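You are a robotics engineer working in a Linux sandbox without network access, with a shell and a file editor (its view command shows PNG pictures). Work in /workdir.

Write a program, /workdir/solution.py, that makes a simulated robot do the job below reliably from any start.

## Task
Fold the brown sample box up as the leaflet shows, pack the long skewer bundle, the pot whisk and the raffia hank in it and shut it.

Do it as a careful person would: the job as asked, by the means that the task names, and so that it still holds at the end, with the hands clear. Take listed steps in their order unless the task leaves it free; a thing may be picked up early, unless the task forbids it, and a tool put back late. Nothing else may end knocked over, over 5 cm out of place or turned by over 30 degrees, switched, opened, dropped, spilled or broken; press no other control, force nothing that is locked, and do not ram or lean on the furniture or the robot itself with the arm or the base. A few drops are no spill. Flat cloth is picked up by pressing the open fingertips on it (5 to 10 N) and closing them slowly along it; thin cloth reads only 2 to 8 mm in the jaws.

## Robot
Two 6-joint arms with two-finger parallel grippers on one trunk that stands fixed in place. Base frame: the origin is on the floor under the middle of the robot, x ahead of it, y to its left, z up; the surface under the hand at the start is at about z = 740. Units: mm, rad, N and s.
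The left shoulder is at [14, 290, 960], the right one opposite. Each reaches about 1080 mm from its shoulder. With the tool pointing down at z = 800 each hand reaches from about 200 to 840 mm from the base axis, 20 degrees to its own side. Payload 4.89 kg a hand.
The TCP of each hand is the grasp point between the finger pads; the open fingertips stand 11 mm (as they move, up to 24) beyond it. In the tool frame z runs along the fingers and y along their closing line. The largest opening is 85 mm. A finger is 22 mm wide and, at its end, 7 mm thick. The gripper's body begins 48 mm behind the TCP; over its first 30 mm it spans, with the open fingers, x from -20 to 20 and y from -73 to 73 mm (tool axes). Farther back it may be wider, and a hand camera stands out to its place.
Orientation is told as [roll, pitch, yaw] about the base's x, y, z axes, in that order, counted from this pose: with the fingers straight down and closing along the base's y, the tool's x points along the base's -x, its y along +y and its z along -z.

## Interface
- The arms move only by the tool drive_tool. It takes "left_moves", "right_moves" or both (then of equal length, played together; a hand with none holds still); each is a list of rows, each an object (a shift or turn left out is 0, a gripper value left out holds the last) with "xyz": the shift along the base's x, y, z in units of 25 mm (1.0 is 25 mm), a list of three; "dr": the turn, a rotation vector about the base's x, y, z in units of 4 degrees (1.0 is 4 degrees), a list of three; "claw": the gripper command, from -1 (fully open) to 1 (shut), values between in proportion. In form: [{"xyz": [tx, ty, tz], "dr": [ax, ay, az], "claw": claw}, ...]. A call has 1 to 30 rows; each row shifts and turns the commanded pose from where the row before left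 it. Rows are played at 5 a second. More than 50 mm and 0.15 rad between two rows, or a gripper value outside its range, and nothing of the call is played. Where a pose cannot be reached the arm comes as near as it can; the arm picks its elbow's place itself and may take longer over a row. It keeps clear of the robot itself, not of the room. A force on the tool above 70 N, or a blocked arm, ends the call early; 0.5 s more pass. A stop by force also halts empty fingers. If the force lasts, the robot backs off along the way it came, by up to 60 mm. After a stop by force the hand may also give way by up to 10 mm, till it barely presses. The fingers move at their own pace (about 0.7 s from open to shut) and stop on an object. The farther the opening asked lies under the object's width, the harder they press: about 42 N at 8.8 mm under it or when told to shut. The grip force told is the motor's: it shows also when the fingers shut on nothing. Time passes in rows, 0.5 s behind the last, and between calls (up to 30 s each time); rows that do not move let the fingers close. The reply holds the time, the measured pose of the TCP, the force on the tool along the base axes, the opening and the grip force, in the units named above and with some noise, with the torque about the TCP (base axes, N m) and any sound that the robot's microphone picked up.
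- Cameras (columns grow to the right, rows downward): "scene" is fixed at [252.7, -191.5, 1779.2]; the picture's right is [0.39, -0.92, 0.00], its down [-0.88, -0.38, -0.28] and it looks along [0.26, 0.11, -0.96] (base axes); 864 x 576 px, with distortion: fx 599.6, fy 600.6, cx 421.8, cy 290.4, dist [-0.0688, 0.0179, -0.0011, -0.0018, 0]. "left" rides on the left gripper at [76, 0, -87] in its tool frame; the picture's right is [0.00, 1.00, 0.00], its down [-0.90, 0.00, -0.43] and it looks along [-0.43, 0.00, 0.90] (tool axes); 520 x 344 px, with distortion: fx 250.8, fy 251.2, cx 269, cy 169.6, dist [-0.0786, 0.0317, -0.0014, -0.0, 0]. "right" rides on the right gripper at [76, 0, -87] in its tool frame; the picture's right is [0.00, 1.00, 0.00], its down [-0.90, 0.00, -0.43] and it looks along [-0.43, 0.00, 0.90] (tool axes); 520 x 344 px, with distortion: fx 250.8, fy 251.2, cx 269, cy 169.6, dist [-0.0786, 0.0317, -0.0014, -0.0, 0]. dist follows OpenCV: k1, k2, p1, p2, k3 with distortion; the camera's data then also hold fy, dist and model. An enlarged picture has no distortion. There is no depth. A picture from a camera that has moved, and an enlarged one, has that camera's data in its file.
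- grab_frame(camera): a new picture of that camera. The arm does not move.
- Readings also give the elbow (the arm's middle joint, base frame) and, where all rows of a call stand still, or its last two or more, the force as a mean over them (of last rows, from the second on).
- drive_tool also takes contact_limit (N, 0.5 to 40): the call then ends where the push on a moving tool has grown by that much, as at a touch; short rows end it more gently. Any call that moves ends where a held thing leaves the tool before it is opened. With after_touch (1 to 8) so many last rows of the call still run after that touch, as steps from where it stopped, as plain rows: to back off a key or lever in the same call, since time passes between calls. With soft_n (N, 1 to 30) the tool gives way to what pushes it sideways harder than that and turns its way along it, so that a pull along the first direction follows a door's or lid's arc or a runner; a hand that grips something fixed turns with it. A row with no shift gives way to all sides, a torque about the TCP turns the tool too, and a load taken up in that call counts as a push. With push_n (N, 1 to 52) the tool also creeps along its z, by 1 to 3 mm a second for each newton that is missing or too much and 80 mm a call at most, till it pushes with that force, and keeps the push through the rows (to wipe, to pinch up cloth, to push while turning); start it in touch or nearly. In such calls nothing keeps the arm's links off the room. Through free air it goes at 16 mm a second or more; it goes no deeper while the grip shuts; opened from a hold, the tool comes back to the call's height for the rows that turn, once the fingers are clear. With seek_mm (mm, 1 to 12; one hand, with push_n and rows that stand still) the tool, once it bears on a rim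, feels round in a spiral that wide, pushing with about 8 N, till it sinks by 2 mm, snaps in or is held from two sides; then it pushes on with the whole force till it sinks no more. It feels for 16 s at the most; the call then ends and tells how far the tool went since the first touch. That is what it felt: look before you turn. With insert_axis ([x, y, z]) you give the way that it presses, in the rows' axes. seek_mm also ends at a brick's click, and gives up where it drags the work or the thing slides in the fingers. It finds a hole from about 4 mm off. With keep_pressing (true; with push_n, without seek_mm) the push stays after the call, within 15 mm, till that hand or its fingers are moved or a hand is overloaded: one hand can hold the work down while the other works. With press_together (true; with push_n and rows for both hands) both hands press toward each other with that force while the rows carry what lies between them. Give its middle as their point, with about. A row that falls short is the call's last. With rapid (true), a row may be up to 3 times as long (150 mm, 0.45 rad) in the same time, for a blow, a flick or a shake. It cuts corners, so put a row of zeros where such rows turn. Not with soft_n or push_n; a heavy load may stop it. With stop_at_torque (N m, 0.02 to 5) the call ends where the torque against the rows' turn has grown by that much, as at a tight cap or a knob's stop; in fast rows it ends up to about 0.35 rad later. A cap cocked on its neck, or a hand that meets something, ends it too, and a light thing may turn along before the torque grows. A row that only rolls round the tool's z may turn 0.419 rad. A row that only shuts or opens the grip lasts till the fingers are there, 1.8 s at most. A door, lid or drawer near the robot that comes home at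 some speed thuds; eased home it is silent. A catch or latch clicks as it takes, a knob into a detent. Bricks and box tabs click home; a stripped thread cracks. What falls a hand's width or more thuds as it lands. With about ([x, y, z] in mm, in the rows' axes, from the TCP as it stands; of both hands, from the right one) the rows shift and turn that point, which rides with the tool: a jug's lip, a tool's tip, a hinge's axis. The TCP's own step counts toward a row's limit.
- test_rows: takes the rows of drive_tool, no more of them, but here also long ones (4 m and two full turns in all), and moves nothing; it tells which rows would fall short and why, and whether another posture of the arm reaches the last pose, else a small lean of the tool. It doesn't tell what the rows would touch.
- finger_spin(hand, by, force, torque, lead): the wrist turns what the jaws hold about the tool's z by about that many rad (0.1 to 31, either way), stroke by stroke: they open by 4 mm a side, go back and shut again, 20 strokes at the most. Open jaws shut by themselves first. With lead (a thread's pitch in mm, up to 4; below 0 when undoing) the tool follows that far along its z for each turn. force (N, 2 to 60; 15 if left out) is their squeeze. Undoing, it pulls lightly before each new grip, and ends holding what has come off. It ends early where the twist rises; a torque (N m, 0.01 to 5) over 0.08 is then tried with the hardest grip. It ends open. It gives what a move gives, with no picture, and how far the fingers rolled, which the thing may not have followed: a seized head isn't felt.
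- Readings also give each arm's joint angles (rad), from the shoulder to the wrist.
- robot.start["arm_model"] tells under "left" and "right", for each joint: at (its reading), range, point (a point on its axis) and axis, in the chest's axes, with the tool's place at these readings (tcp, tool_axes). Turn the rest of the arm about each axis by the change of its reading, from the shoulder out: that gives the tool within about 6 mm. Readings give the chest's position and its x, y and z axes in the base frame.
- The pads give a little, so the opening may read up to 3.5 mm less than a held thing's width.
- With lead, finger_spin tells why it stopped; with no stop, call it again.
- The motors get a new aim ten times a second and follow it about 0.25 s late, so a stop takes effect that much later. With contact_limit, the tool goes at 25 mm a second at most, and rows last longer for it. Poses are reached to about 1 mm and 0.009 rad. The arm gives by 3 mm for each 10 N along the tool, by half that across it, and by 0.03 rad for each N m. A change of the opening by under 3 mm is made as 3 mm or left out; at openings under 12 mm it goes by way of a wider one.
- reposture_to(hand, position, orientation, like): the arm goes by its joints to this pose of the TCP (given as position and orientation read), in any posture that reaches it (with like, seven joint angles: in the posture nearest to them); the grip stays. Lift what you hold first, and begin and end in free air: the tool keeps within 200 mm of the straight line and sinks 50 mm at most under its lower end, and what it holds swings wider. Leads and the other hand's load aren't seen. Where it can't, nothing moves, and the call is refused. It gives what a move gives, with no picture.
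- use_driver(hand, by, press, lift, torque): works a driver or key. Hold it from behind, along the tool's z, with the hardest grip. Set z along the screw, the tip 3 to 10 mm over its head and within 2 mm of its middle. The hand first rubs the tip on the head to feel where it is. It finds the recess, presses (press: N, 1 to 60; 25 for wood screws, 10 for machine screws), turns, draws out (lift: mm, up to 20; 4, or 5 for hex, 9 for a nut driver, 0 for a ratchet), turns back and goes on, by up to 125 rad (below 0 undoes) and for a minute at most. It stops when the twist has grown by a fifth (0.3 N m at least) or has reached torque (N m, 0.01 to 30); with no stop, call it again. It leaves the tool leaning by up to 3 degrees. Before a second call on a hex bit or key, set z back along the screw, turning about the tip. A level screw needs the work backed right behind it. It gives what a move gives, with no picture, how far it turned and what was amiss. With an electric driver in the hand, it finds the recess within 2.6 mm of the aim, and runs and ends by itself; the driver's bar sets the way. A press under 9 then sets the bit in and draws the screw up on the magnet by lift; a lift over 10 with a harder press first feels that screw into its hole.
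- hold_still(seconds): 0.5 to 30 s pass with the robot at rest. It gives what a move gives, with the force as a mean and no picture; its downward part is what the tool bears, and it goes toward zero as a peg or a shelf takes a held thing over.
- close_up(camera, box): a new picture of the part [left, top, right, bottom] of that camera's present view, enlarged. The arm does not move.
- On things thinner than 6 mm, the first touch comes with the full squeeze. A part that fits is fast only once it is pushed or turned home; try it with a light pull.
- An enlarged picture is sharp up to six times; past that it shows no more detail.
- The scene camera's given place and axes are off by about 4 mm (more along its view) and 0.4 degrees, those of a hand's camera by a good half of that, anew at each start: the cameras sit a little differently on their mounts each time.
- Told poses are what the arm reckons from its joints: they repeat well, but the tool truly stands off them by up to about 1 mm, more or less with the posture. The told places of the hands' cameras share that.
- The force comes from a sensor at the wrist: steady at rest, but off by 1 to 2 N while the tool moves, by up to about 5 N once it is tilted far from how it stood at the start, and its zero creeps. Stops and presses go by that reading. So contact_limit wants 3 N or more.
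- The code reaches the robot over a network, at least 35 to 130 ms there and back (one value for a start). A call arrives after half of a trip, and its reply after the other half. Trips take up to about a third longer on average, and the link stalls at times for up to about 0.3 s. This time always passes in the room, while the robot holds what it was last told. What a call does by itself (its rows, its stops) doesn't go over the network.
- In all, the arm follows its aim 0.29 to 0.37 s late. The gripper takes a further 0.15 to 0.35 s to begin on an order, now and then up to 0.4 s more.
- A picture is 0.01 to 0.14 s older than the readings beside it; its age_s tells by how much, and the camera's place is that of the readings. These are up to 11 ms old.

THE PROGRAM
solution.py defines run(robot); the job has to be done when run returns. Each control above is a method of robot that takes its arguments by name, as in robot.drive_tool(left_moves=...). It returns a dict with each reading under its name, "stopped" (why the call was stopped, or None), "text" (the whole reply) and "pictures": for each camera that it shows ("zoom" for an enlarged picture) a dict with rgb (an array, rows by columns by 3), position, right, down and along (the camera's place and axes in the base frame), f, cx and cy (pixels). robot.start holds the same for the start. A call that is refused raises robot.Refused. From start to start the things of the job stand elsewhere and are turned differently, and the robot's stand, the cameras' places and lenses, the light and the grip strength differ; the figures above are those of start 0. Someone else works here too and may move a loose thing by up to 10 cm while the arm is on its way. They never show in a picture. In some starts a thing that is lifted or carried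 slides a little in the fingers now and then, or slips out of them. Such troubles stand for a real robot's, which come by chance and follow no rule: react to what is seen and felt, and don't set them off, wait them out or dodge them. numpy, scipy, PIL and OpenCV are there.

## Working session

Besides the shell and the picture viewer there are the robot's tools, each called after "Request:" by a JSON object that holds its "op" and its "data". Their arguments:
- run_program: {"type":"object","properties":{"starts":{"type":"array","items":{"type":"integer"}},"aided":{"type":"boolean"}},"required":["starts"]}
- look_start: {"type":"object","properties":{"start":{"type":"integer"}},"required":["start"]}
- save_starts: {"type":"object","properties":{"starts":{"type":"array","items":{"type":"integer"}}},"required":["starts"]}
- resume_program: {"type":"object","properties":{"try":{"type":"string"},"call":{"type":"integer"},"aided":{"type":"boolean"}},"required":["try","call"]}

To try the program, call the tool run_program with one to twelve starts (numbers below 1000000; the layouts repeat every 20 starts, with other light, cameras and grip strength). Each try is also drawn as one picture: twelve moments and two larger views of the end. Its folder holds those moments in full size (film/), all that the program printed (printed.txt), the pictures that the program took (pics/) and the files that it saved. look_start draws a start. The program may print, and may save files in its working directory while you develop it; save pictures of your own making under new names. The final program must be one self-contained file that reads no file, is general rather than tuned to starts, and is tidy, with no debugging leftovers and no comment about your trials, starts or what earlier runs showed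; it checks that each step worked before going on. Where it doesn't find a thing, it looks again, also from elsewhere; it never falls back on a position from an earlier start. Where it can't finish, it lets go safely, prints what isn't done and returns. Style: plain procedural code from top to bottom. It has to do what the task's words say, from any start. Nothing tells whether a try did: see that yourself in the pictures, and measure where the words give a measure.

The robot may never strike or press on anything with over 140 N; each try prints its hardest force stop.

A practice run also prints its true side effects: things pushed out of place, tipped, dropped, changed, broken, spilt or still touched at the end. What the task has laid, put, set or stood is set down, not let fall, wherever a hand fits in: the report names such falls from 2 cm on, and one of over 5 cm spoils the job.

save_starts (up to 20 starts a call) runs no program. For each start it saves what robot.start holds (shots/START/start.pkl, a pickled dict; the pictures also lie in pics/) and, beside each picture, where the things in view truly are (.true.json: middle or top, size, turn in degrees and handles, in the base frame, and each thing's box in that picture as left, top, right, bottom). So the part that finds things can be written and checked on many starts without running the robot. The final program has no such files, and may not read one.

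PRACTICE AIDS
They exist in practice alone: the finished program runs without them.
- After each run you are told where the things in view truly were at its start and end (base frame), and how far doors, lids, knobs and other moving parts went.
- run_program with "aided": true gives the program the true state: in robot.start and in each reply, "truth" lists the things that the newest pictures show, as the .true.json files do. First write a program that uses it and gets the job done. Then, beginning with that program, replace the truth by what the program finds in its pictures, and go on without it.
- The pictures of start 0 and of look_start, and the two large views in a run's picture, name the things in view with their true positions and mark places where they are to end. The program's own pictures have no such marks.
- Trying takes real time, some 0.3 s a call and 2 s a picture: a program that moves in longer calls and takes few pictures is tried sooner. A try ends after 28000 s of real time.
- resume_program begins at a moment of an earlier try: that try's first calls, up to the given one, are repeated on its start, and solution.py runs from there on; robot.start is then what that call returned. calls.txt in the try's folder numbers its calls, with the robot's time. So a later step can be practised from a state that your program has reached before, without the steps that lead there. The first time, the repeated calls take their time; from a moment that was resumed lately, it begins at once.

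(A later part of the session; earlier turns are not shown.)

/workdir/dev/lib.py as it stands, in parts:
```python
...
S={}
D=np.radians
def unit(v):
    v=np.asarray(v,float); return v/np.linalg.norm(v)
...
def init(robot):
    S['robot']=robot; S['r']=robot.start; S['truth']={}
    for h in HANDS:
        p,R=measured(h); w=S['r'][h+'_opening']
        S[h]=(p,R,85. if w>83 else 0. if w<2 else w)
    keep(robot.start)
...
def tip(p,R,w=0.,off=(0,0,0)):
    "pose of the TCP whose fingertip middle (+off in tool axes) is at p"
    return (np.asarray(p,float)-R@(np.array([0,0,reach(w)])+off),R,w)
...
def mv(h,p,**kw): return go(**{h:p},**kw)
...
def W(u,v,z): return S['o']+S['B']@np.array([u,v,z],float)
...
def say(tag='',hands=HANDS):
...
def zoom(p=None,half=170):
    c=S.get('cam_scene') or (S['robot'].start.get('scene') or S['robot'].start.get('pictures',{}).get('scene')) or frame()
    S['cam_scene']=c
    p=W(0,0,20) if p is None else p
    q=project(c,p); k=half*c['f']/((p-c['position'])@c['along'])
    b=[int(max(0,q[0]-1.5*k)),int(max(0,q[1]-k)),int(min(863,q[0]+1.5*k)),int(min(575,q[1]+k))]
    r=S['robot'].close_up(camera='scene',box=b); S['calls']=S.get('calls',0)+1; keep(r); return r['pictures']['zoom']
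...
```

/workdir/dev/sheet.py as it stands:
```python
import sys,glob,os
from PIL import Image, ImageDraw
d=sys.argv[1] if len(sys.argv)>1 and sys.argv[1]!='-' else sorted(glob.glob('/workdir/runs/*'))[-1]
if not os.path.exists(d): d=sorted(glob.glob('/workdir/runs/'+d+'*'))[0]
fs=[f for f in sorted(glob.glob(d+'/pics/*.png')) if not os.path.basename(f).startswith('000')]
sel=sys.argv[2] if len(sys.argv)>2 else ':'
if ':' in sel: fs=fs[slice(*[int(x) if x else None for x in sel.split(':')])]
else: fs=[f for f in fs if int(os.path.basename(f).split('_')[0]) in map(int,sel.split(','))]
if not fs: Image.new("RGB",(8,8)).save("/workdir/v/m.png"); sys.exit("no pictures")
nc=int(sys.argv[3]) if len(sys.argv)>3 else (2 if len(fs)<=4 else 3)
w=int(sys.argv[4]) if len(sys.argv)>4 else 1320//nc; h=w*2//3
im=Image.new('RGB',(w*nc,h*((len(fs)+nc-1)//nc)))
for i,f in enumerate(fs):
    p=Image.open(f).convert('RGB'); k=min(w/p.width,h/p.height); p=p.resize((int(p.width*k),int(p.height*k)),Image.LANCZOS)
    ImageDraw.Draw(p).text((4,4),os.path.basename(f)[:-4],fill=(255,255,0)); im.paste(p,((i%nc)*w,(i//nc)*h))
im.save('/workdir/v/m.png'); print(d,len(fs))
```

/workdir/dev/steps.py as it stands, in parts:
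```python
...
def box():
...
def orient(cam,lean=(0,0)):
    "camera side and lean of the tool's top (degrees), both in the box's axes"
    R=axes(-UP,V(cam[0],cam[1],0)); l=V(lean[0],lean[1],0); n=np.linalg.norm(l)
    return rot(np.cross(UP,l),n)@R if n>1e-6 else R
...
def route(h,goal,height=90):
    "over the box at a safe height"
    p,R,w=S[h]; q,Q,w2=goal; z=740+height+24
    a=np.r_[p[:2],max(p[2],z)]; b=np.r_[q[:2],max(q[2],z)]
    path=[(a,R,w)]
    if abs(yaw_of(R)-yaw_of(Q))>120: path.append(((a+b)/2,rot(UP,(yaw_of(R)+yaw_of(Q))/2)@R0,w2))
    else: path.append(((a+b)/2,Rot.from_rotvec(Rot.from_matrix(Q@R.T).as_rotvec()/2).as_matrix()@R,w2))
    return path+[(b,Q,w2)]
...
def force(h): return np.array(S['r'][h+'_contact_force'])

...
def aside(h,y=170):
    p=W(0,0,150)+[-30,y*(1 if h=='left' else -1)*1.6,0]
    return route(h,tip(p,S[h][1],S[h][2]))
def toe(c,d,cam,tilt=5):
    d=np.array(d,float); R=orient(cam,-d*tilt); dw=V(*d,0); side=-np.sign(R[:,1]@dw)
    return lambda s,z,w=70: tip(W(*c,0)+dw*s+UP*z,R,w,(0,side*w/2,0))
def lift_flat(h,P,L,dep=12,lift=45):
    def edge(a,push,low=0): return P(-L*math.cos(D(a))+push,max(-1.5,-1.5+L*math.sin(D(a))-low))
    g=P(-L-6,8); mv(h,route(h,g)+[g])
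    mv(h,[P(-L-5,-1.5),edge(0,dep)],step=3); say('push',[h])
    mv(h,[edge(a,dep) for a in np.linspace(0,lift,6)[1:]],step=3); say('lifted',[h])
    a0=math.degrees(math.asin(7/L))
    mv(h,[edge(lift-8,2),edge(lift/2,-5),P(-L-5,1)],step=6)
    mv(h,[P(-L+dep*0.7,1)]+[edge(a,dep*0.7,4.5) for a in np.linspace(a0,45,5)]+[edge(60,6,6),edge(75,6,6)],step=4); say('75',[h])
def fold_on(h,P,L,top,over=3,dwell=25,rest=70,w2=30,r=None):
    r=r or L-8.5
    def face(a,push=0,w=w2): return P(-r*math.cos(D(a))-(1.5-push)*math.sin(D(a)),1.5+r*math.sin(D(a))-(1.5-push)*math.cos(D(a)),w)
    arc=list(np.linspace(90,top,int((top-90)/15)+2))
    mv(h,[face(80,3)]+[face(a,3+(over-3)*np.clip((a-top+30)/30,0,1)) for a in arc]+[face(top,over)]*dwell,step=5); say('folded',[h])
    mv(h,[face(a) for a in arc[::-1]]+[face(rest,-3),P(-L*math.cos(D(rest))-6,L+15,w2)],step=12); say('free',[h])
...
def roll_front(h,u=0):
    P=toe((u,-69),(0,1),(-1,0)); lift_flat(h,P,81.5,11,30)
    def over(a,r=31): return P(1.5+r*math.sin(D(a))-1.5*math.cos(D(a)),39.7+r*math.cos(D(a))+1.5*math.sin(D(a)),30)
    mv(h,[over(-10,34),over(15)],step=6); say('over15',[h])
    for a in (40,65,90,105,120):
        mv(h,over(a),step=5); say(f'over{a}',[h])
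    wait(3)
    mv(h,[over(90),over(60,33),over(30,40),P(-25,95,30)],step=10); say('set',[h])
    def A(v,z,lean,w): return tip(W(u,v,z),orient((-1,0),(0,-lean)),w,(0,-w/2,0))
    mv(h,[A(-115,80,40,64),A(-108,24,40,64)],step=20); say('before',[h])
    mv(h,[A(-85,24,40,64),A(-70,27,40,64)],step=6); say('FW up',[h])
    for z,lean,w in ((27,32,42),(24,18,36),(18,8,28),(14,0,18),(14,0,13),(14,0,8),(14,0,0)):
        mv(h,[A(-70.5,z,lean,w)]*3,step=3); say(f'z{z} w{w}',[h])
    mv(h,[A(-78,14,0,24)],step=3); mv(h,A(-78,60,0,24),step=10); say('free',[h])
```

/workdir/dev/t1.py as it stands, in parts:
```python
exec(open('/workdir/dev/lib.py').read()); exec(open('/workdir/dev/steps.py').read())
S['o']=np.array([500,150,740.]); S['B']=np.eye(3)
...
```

Request:
{"op": "resume_program", "data": {"try": "026_start20", "call": 5, "aided": true}}

```text
start 20: the program ran to its end; ended at 178 s after 63 calls; force stops 0; side effects: sample box is still touched; picture: runs/028_start20/film.png
truly, at the start (base frame, mm): brown sample box middle [534.0, 144.0, 741.0], turned 2.0 degrees; long skewer bundle middle [497.0, -311.0, 755.0], turned 41.0 degrees; brown sample box inside top [534.0, 145.0, 743.0], turned 2.0 degrees; pot whisk middle [459.0, -264.0, 753.0], turned 41.0 degrees; raffia hank middle [419.0, -220.0, 753.0], turned 41.0 degrees; brown sample box right side middle [664.0, 148.0, 741.0], turned to 0.0 degrees (shut 90.0, open 0.0); brown sample box right back ear middle [661.0, 236.0, 741.0], turned to 0.0 degrees (shut 90.0, open 0.0); brown sample box back wall middle [531.0, 232.0, 741.0], turned to -0.0 degrees (shut 90.0, open 0.0); brown sample box right front ear middle [667.0, 59.0, 741.0], turned to 0.0 degrees (shut 90.0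, open 0.0); leaflet middle [829.0, 49.0, 873.0], turned -92.0 degrees; brown sample box front wall middle [537.0, 55.0, 741.0], turned to -0.0 degrees (shut 90.0, open 0.0); brown sample box right lid wing middle [649.0, 321.0, 741.0], turned to 0.0 degrees (shut 90.0, open 0.0); brown sample box wall top middle [538.0, 33.0, 741.0], turned to -0.0 degrees (shut 90.0, open 0.0); brown sample box lid middle [528.0, 315.0, 741.0], turned to 0.0 degrees (shut 90.0, open 0.0); brown sample box inner wall middle [538.0, 11.0, 741.0], turned to 0.0 degrees (shut 90.0, open 0.0); brown sample box left side middle [403.0, 139.0, 741.0], turned to 0.0 degrees (shut 90.0, open 0.0)
truly, at the end (base frame, mm): brown sample box middle [540.0, 145.0, 741.0], turned 2.0 degrees; long skewer bundle middle [497.0, -311.0, 755.0], turned 41.0 degrees; brown sample box inside top [540.0, 147.0, 743.0], turned 2.0 degrees; pot whisk middle [459.0, -264.0, 753.0], turned 41.0 degrees; raffia hank middle [419.0, -220.0, 753.0], turned 41.0 degrees; brown sample box back wall middle [537.0, 233.0, 742.0], turned to 0.0 degrees (shut 90.0, open 0.0); brown sample box lid middle [535.0, 316.0, 742.0], turned to -0.0 degrees (shut 90.0, open 0.0); brown sample box right back ear middle [664.0, 231.0, 759.0], turned to -38.8 degrees (shut 90.0, open 0.0); brown sample box left back ear middle [411.0, 223.0, 759.0], turned to -40.2 degrees (shut 90.0, open 0.0); brown sample box right side middle [653.0, 148.0, 761.0], turned to 85.3 degrees (shut 90.0, open 0.0); brown sample box left side middle [427.0, 142.0, 761.0], turned to 86.0 degrees (shut 90.0, open 0.0); brown sample box front wall middle [543.0, 57.0, 742.0], turned to 0.1 degrees (shut 90.0, open 0.0); brown sample box right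 front ear middle [631.0, 82.0, 762.0], turned to 90.7 degrees (shut 90.0, open 0.0); brown sample box left front ear middle [453.0, 77.0, 762.0], turned to 90.0 degrees (shut 90.0, open 0.0); brown sample box right lid wing middle [656.0, 322.0, 742.0], turned to 0.0 degrees (shut 90.0, open 0.0); brown sample box left lid wing middle [414.0, 315.0, 742.0], turned to 0.0 degrees (shut 90.0, open 0.0)
truly, parts that move: brown sample box right side turns from 90 (shut) to 0 (open) degrees: 0 at the start, 0 to 160.3 on the way, 85.3 at the end; brown sample box right back ear turns from 90 (shut) to 0 (open) degrees: 0 at the start, -77.6 to 0 on the way, -38.8 at the end; brown sample box back wall turns from 90 (shut) to 0 (open) degrees: -0 at the start, -0 to 0.1 on the way, 0 at the end; brown sample box right front ear turns from 90 (shut) to 0 (open) degrees: 0 at the start, -77.6 to 172 on the way, 90.7 at the end; brown sample box front wall turns from 90 (shut) to 0 (open) degrees: -0 at the start, -0 to 0.2 on the way, 0.1 at the end; brown sample box right lid wing turns from 90 (shut) to 0 (open) degrees: 0 at the start, 0 to 0 on the way, 0 at the end; brown sample box wall top turns from 90 (shut) to 0 (open) degrees: -0 at the start, -0 to 2.2 on the way, 2.2 at the end; brown sample box lid turns from 90 (shut) to 0 (open) degrees: 0 at the start, 0 to 0 on the way, -0 at the end
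0) w34 |539,144,2 LS=86 RS=85 LFE=90 RFE=91 LBE=-40 RBE=-39
[38] push: R(1.4,-111.0,1.4) F(-1.1,-21.9,3.6) w74 e(2,-6,-0) |539,145,2 LS=86 RS=85 LFE=90 RFE=91 LBE=-40 RBE=-39
[39] lifted: R(0.8,-92.8,41.5) F(-0.3,0.0,0.1) w71 |539,146,2 LS=86 RS=85 LFE=90 RFE=91 LBE=-40 RBE=-39 WT=2 IW=-1
[42] 75: R(0.6,-48.4,74.6) F(-0.2,-0.6,0.1) w71 |540,146,2 LS=86 RS=85 LFE=90 RFE=91 LBE=-40 RBE=-39 WT=2 IW=-1
[43] over15: R(0.4,-45.6,71.0) F(-0.2,-0.3,0.3) w30 |540,146,2 LS=86 RS=85 LFE=90 RFE=91 LBE=-40 RBE=-39 WT=2 IW=-1
[44] over40: R(0.7,-33.5,65.7) F(-0.0,-0.5,1.0) w30 |540,146,2 LS=86 RS=85 LFE=90 RFE=91 LBE=-40 RBE=-39 WT=2 IW=-1
[45] over65: R(1.0,-24.6,55.4) F(-0.3,-0.7,1.2) w30 |540,145,2 LS=86 RS=85 LFE=90 RFE=91 LBE=-40 RBE=-39 WT=2 IW=-1
[46] over90: R(0.9,-20.7,42.6) F(-0.5,-0.5,0.7) w30 |540,145,2 LS=86 RS=85 LFE=90 RFE=91 LBE=-40 RBE=-39 WT=2 IW=-1
[47] over105: R(0.7,-21.1,34.4) F(-0.5,-0.6,1.0) w30 |540,145,2 LS=86 RS=85 LFE=90 RFE=91 LBE=-40 RBE=-39 WT=2 IW=-1
[48] over120: R(0.9,-24.0,26.8) F(-0.1,0.0,0.6) w30 |540,145,2 LS=86 RS=85 LFE=90 RFE=91 LBE=-40 RBE=-39 WT=2 IW=-1
[50] set: R(0.4,-78.3,96.3) F(0.2,0.5,0.5) w30 |540,145,2 LS=86 RS=85 LFE=90 RFE=91 LBE=-40 RBE=-39 WT=2 IW=-1
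[51] before: R(0.8,-83.0,44.7) F(-1.7,0.1,2.1) w64 |540,145,2 LS=86 RS=85 LFE=90 RFE=91 LBE=-40 RBE=-39 WT=2 IW=-1
[52] FW up: R(0.4,-45.1,47.6) F(-1.2,-0.1,1.7) w64 |540,145,2 LS=86 RS=85 LFE=90 RFE=91 LBE=-40 RBE=-39 WT=2 IW=-1
[53] z27 w42: R(0.6,-52.4,38.8) F(-1.2,0.1,1.2) w42 |540,145,2 LS=86 RS=85 LFE=90 RFE=91 LBE=-40 RBE=-39 WT=2 IW=-1
[54] z24 w36: R(0.2,-53.3,29.8) F(-0.8,-0.1,0.8) w35 |540,145,2 LS=86 RS=85 LFE=90 RFE=91 LBE=-40 RBE=-39 WT=2 IW=-1
[55] z18 w28: R(0.1,-56.0,20.4) F(-0.4,-0.1,0.8) w28 |540,145,2 LS=86 RS=85 LFE=90 RFE=91 LBE=-40 RBE=-39 WT=2 IW=-1
[56] z14 w18: R(0.8,-61.2,13.9) F(-0.2,0.3,0.6) w18 |540,145,2 LS=86 RS=85 LFE=90 RFE=91 LBE=-40 RBE=-39 WT=2 IW=-1
[57] z14 w13: R(0.4,-63.4,13.5) F(0.6,0.3,0.5) w13 |540,145,2 LS=86 RS=85 LFE=90 RFE=91 LBE=-40 RBE=-39 WT=2 IW=-1
[58] z14 w8: R(0.6,-65.9,14.3) F(0.4,0.4,0.1) w8 |540,145,2 LS=86 RS=85 LFE=90 RFE=91 LBE=-40 RBE=-39 WT=2 IW=-1
[59] z14 w0: R(0.6,-70.6,14.1) F(0.0,0.4,0.1) w0 |540,145,2 LS=86 RS=85 LFE=90 RFE=91 LBE=-40 RBE=-39 WT=2 IW=-1
[61] free: R(0.6,-66.2,59.4) F(0.1,-0.1,0.3) w24 |540,145,2 LS=86 RS=85 LFE=90 RFE=91 LBE=-40 RBE=-39 WT=2 IW=-1
[62] end: L(2.4,55.9,6.6) F(-0.1,2.5,36.1) w0 R(-38.4,-270.6,150.0) F(0.2,0.1,0.3) w24 |540,145,2 LS=86 RS=85 LFE=90 RFE=91 LBE=-40 RBE=-39
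```

```bash
cd /workdir; python3 dev/sheet.py - -1: 1 900; head -22 $(ls -d runs/* | tail -1)/printed.txt | cut -c1-150
```

```text
/workdir/runs/028_start20 1
[3] push: L(112.5,0.8,3.8) F(23.3,-0.1,-0.4) w72 e(9,1,2) |534,144,2 RS=4
[4] lifted: L(97.4,1.2,31.8) F(10.7,0.0,6.6) w71 e(5,1,3) |534,144,2 RS=54
[6] 75: L(82.5,1.6,31.2) F(3.5,0.5,-2.6) w70 |534,144,2 RS=82
[7] folded: L(71.7,0.7,10.7) F(7.6,2.2,18.6) w31 e(6,1,9) |534,144,2 RS=160 RFE=-78 RBE=-78
[8] free: L(117.7,0.8,53.2) F(-0.1,-0.3,-0.3) w30 |534,144,2 RS=87 RFE=-39 RBE=-39
[15] push: L(-107.8,1.2,1.1) F(-18.2,0.7,6.3) w73 e(-5,1,-0) |539,144,2 RS=87 RFE=-39 RBE=-39
[16] lifted: L(-94.8,1.4,28.0) F(-13.6,4.8,7.3) w72 |541,144,2 LS=45 RS=87 RFE=-39 RBE=-39
[18] 75: L(-79.7,0.9,30.5) F(-3.6,1.7,-2.1) w71 |541,144,2 LS=76 RS=87 RFE=-39 RBE=-39
[19] folded: L(-64.9,0.3,10.7) F(-9.2,1.1,26.1) w32 e(0,0,9) |541,144,2 LS=161 RS=87 LFE=-79 RFE=-39 LBE=-79 RBE=-39
[20] free: L(-114.6,0.7,53.3) F(0.7,-0.1,-0.9) w30 |541,144,2 LS=88 RS=87 LFE=-40 RFE=-39 LBE=-40 RBE=-39
[28] swept: R(-101.4,-66.0,13.2) F(0.6,-1.3,0.6) w32 |538,144,2 LS=88 RS=87 LFE=115 LBE=-40 RBE=-39
[29] pinched: R(-108.7,-39.6,13.8) F(3.6,-0.7,1.2) w8 |538,144,2 LS=89 RS=87 LFE=172 LBE=-40 RBE=-39
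[30] let go: R(-102.6,-83.5,12.8) F(0.2,0.3,-0.2) w34 |538,144,2 LS=86 RS=87 LFE=90 LBE=-40 RBE=-39
[31] free: R(-101.8,-83.3,54.9) F(-0.3,-0.4,0.2) w34 |538,144,2 LS=86 RS=87 LFE=90 LBE=-40 RBE=-39
[33] swept: R(101.8,-65.3,12.9) F(0.4,-1.3,0.2) w32 |539,144,2 LS=86 RS=88 LFE=90 RFE=116 LBE=-40 RBE=-39
[34] pinched: R(108.9,-38.8,13.4) F(-2.9,-2.8,0.3) w8 |539,144,2 LS=86 RS=90 LFE=90 RFE=172 LBE=-40 RBE=-39
[35] let go: R(103.4,-83.5,12.8) F(0.6,0.4,0.2) w34 |539,144,2 LS=86 RS=85 LFE=90 RFE=91 LBE=-40 RBE=-39
[36] free: R(103.3,-83.9,55.3) F(0.4,-0.3,0.0) w34 |539,144,2 LS=86 RS=85 LFE=90 RFE=91 LBE=-40 RBE=-39
[38] push: R(1.4,-111.0,1.4) F(-1.1,-21.9,3.6) w74 e(2,-6,-0) |539,145,2 LS=86 RS=85 LFE=90 RFE=91 LBE=-40 RBE=-39
[39] lifted: R(0.8,-92.8,41.5) F(-0.3,0.0,0.1) w71 |539,146,2 LS=86 RS=85 LFE=90 RFE=91 LBE=-40 RBE=-39 WT=2 IW=-1
[42] 75: R(0.6,-48.4,74.6) F(-0.2,-0.6,0.1) w71 |540,146,2 LS=86 RS=85 LFE=90 RFE=91 LBE=-40 RBE=-39 WT=2 IW=-1
[43] over15: R(0.4,-45.6,71.0) F(-0.2,-0.3,0.3) w30 |540,146,2 LS=86 RS=85 LFE=90 RFE=91 LBE=-40 RBE=-39 WT=2 IW=-1
```

View /workdir/v/m.png

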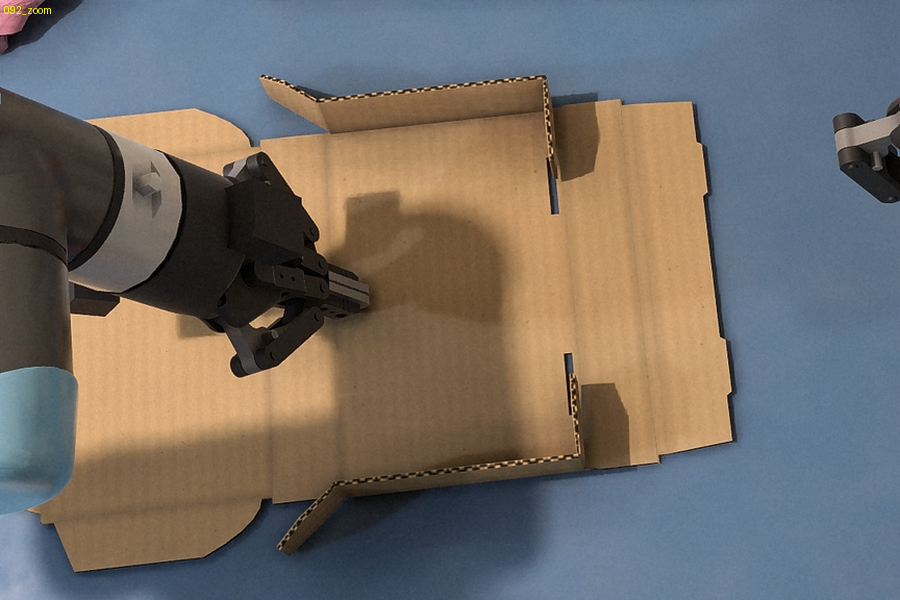

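```bash
cd /workdir
python3 - <<'EOF'
s=open('/workdir/dev/steps.py').read()
a=s.index('def lift_flat'); b=s.index('def fold_on')
new='''def prise(h,P,L,dep=11,lift=45,H=20):
    g=P(-L-7,8); mv(h,route(h,g)+[g]); f0=force(h); d=unit(P(1,0)[0]-P(0,0)[0])
    mv(h,[P(-L-6,-1.5),P(-L+dep,-1.5)],step=3); say('push',[h])
    dep+=np.clip((H+(force(h)-f0)@d)/1.8,-4,4)
    def edge(a,push): return P(-L*math.cos(D(a))+push,-1.5+L*math.sin(D(a)))
    mv(h,[edge(a,dep) for a in np.linspace(0,lift,6)],step=3); say('lifted',[h])
    mv(h,[edge(lift-8,2),edge(lift/2,-5),P(-L-7,6)],step=6); say('rest',[h])
def lift_flat(h,P,L,dep=8):
    prise(h,P,L)
    def edge(a,push,low=0): return P(-L*math.cos(D(a))+push,max(1,-1.5+L*math.sin(D(a))-low))
    mv(h,[P(-L-3,1),P(-L+dep,1)]+[edge(a,dep,4.5) for a in np.linspace(12,45,5)]+[edge(60,6,6),edge(75,6,6)],step=4); say('75',[h])
'''
s=s[:a]+new+s[b:]
s=s.replace('''    P=toe((u,-69),(0,1),(-1,0)); lift_flat(h,P,81.5,11,30)
''','''    def A(v,z,lean,w): return tip(W(u,v,z),orient((-1,0),(0,-lean)),w,(0,-w/2,0))
    prise(h,toe((u,-107.2),(0,1),(-1,0)),43.3,lift=55)
    if S['truth']['wall top']['now']<10: raise SystemExit
    P=toe((u,-69),(0,1),(-1,0))
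    mv(h,[A(-164,14,44,70),A(-162,6,44,70)],step=20)
    arc=lambda a,lean,w: A(-69-68*math.cos(D(a)),1.5+68*math.sin(D(a)),lean,w)
    mv(h,[A(-145,6,44,70),arc(10,44,70),arc(25,44,70)],step=5); say('under',[h])
    mv(h,[arc(40,40,70),arc(55,32,60),arc(70,24,50),arc(85,14,40),arc(100,5,30)],step=7); say('upright',[h])
''').replace("mv(h,[over(-10,34),over(15)],step=6); say('over15',[h])\n","pass\n").replace("    def A(v,z,lean,w): return tip(W(u,v,z),orient((-1,0),(0,-lean)),w,(0,-w/2,0))\n    mv(h,[A(-115","    mv(h,[A(-115")
open('/workdir/dev/steps.py','w').write(s)
EOF
cat > solution.py <<'EOF'
exec(open('/workdir/dev/lib.py').read()); exec(open('/workdir/dev/steps.py').read())
def run(robot):
    init(robot); box(); roll_front('right')
    mv('right',aside('right')); say('end'); zoom()
EOF
```

```text
(no output)
```

Request:
{"op": "resume_program", "data": {"try": "028_start20", "call": 41, "aided": true}}

```text
start 20: the program ran to its end; ended at 178 s after 29 calls; force stops 0; side effects: sample box is still touched; picture: runs/029_start20/film.png
truly, at the start (base frame, mm): brown sample box middle [534.0, 144.0, 741.0], turned 2.0 degrees; long skewer bundle middle [497.0, -311.0, 755.0], turned 41.0 degrees; brown sample box inside top [534.0, 145.0, 743.0], turned 2.0 degrees; pot whisk middle [459.0, -264.0, 753.0], turned 41.0 degrees; raffia hank middle [419.0, -220.0, 753.0], turned 41.0 degrees; brown sample box right side middle [664.0, 148.0, 741.0], turned to 0.0 degrees (shut 90.0, open 0.0); brown sample box right back ear middle [661.0, 236.0, 741.0], turned to 0.0 degrees (shut 90.0, open 0.0); brown sample box back wall middle [531.0, 232.0, 741.0], turned to -0.0 degrees (shut 90.0, open 0.0); brown sample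 box right front ear middle [667.0, 59.0, 741.0], turned to 0.0 degrees (shut 90.0, open 0.0); leaflet middle [829.0, 49.0, 873.0], turned -92.0 degrees; brown sample box front wall middle [537.0, 55.0, 741.0], turned to -0.0 degrees (shut 90.0, open 0.0); brown sample box right lid wing middle [649.0, 321.0, 741.0], turned to 0.0 degrees (shut 90.0, open 0.0); brown sample box wall top middle [538.0, 33.0, 741.0], turned to -0.0 degrees (shut 90.0, open 0.0); brown sample box lid middle [528.0, 315.0, 741.0], turned to 0.0 degrees (shut 90.0, open 0.0); brown sample box inner wall middle [538.0, 11.0, 741.0], turned to 0.0 degrees (shut 90.0, open 0.0); brown sample box left side middle [403.0, 139.0, 741.0], turned to 0.0 degrees (shut 90.0, open 0.0)
truly, at the end (base frame, mm): brown sample box middle [539.0, 144.0, 741.0], turned 1.0 degrees; long skewer bundle middle [497.0, -311.0, 755.0], turned 41.0 degrees; brown sample box inside top [539.0, 145.0, 743.0], turned 1.0 degrees; pot whisk middle [459.0, -264.0, 753.0], turned 41.0 degrees; raffia hank middle [419.0, -220.0, 753.0], turned 41.0 degrees; brown sample box back wall middle [537.0, 232.0, 742.0], turned to 0.3 degrees (shut 90.0, open 0.0); brown sample box lid middle [536.0, 315.0, 742.0], turned to -0.4 degrees (shut 90.0, open 0.0); brown sample box right back ear middle [664.0, 229.0, 759.0], turned to -38.8 degrees (shut 90.0, open 0.0); brown sample box left back ear middle [411.0, 223.0, 760.0], turned to -40.2 degrees (shut 90.0, open 0.0); brown sample box right side middle [652.0, 146.0, 761.0], turned to 86.9 degrees (shut 90.0, open 0.0); brown sample box left side middle [427.0, 141.0, 761.0], turned to 88.1 degrees (shut 90.0, open 0.0); brown sample box inner wall middle [541.0,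 70.0, 783.0], turned to 65.4 degrees (shut 90.0, open 0.0); brown sample box front wall middle [541.0, 63.0, 757.0], turned to 52.1 degrees (shut 90.0, open 0.0); brown sample box wall top middle [541.0, 52.0, 775.0], turned to 46.1 degrees (shut 90.0, open 0.0); brown sample box right front ear middle [630.0, 79.0, 762.0], turned to 88.3 degrees (shut 90.0, open 0.0); brown sample box left front ear middle [452.0, 75.0, 761.0], turned to 88.6 degrees (shut 90.0, open 0.0)
truly, parts that move: brown sample box right side turns from 90 (shut) to 0 (open) degrees: 0 at the start, 0 to 160.3 on the way, 86.9 at the end; brown sample box right back ear turns from 90 (shut) to 0 (open) degrees: 0 at the start, -77.6 to 0 on the way, -38.8 at the end; brown sample box back wall turns from 90 (shut) to 0 (open) degrees: -0 at the start, -0 to 1.9 on the way, 0.3 at the end; brown sample box right front ear turns from 90 (shut) to 0 (open) degrees: 0 at the start, -77.6 to 172 on the way, 88.3 at the end; brown sample box front wall turns from 90 (shut) to 0 (open) degrees: -0 at the start, -0 to 90.8 on the way, 52.1 at the end; brown sample box right lid wing turns from 90 (shut) to 0 (open) degrees: 0 at the start, 0 to 0 on the way, 0 at the end; brown sample box wall top turns from 90 (shut) to 0 (open) degrees: -0 at the start, -0 to 98.2 on the way, 46.1 at the end; brown sample box lid turns from 90 (shut) to 0 (open) degrees: 0 at the start, -0.4 to 0 on the way, -0.4 at the end
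[7] upright: R(-0.5,-42.1,70.0) F(-1.1,-3.0,1.3) w30 |539,146,2 LS=86 RS=86 LFE=90 RFE=91 LBE=-40 RBE=-39 FW=81 WT=34 IW=6 BW=1
[8] over40: R(0.2,-33.2,67.1) F(-0.8,-1.8,4.0) w30 |539,146,2 LS=86 RS=86 LFE=90 RFE=91 LBE=-40 RBE=-39 FW=89 WT=35 IW=6 BW=1
[9] over65: R(0.5,-25.0,58.0) F(1.0,-2.8,6.6) w30 |539,146,2 LS=86 RS=86 LFE=90 RFE=92 LBE=-40 RBE=-39 FW=91 WT=49 IW=10 BW=1
[10] over90: R(0.4,-20.5,45.3) F(1.0,-0.8,7.0) w30 |539,146,2 LS=88 RS=87 LFE=90 RFE=93 LBE=-40 RBE=-39 FW=91 WT=74 IW=11 BW=1
[11] over105: R(0.1,-20.7,37.9) F(1.3,-0.2,7.3) w30 e(-0,1,3) |539,146,2 LS=89 RS=89 LFE=90 RFE=93 LBE=-40 RBE=-39 FW=91 WT=89 IW=11 BW=1
[12] over120: R(0.2,-23.3,31.7) F(-1.0,-1.7,11.6) w30 e(-0,2,5) |539,146,2 LS=90 RS=90 LFE=90 RFE=93 LBE=-40 RBE=-39 FW=91 WT=98 IW=13 BW=1
[14] set: R(-0.3,-78.3,95.6) F(-0.3,-0.2,0.5) w30 |539,146,2 LS=88 RS=87 LFE=89 RFE=89 LBE=-40 RBE=-39 FW=52 WT=55 IW=1 BW=1
[15] before: R(-1.2,-82.6,44.4) F(-1.2,-0.2,2.0) w64 |539,146,2 LS=88 RS=87 LFE=89 RFE=89 LBE=-40 RBE=-39 FW=52 WT=55 IW=1 BW=1
[16] FW up: R(-0.9,-46.2,47.4) F(-1.9,-4.6,1.8) w65 |539,146,2 LS=88 RS=87 LFE=89 RFE=89 LBE=-40 RBE=-39 FW=82 WT=55 IW=1 BW=1
[17] z27 w42: R(-1.0,-54.2,38.4) F(-1.0,-4.6,1.3) w47 |540,146,2 LS=88 RS=87 LFE=90 RFE=91 LBE=-40 RBE=-39 FW=75 WT=77 IW=4 BW=1
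[18] z24 w36: R(-0.9,-55.3,31.0) F(-0.8,-6.6,4.3) w44 |540,146,2 LS=88 RS=87 LFE=90 RFE=91 LBE=-40 RBE=-39 FW=72 WT=93 IW=8 BW=1
[19] z18 w28: R(-1.1,-55.4,26.9) F(-3.3,-0.8,16.2) w44 e(-1,1,7) |540,146,2 LS=90 RS=90 LFE=91 RFE=92 LBE=-40 RBE=-39 FW=74 WT=94 IW=14 BW=1
[20] z14 w18: R(-0.8,-57.4,14.4) F(0.3,9.7,1.2) w30 e(-1,4,0) |540,146,2 LS=90 RS=90 LFE=89 RFE=89 LBE=-40 RBE=-39 FW=84 WT=22 IW=116 BW=1
  STOP: stopped in row 3 (right hand): the held thing left the tool; the commanded pose is now the measured one
[22] z14 w13: R(-0.3,-63.4,13.4) F(-1.1,3.1,-1.7) w13 |539,145,1 tilt1 LS=90 RS=90 LFE=90 RFE=90 LBE=-40 RBE=-39 FW=90 WT=60 IW=112 BW=2
[23] z14 w8: R(-0.1,-65.4,13.2) F(-0.1,4.8,0.3) w9 |539,145,1 LS=90 RS=90 LFE=90 RFE=90 LBE=-40 RBE=-39 FW=90 WT=65 IW=115 BW=1
[24] z14 w0: R(-0.6,-66.0,13.0) F(1.9,14.8,0.1) w9 e(-1,4,-1) |539,144,1 LS=90 RS=90 LFE=90 RFE=90 LBE=-40 RBE=-39 FW=90 WT=66 IW=114 BW=1
[26] free: R(0.5,-66.8,60.2) F(-0.0,-0.4,-0.1) w24 |539,144,1 LS=88 RS=87 LFE=89 RFE=88 LBE=-40 RBE=-39 FW=52 WT=46 IW=65
[27] end: L(2.3,54.6,6.7) F(-1.3,-1.8,34.6) w0 R(-38.5,-271.7,150.0) F(0.7,0.6,0.1) w24 |539,144,1 LS=88 RS=87 LFE=89 RFE=88 LBE=-40 RBE=-39 FW=52 WT=46 IW=65
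```

```bash
cd /workdir; python3 dev/sheet.py - -1: 1 800; head -4 $(ls -d runs/* | tail -1)/printed.txt | cut -c1-150
```

```text
/workdir/runs/029_start20 1
[2] push: R(-0.0,-111.6,1.6) F(-0.9,-21.0,4.7) w74 e(0,-7,0) |539,145,2 LS=86 RS=85 LFE=90 RFE=91 LBE=-40 RBE=-39
[3] lifted: R(0.5,-89.3,39.2) F(-0.9,-10.1,7.2) w72 |539,146,2 LS=86 RS=85 LFE=90 RFE=91 LBE=-40 RBE=-39 WT=48 IW=15
[4] rest: R(-0.2,-121.6,9.0) F(-0.5,0.3,0.3) w71 |539,146,2 LS=86 RS=85 LFE=90 RFE=91 LBE=-40 RBE=-39 FW=1 WT=21
[6] under: R(-0.4,-105.2,53.5) F(-0.8,-1.4,0.1) w71 |539,146,2 tilt2 LS=86 RS=85 LFE=90 RFE=91 LBE=-40 RBE=-39 FW=7 WT=28 IW=3 BW=2
```

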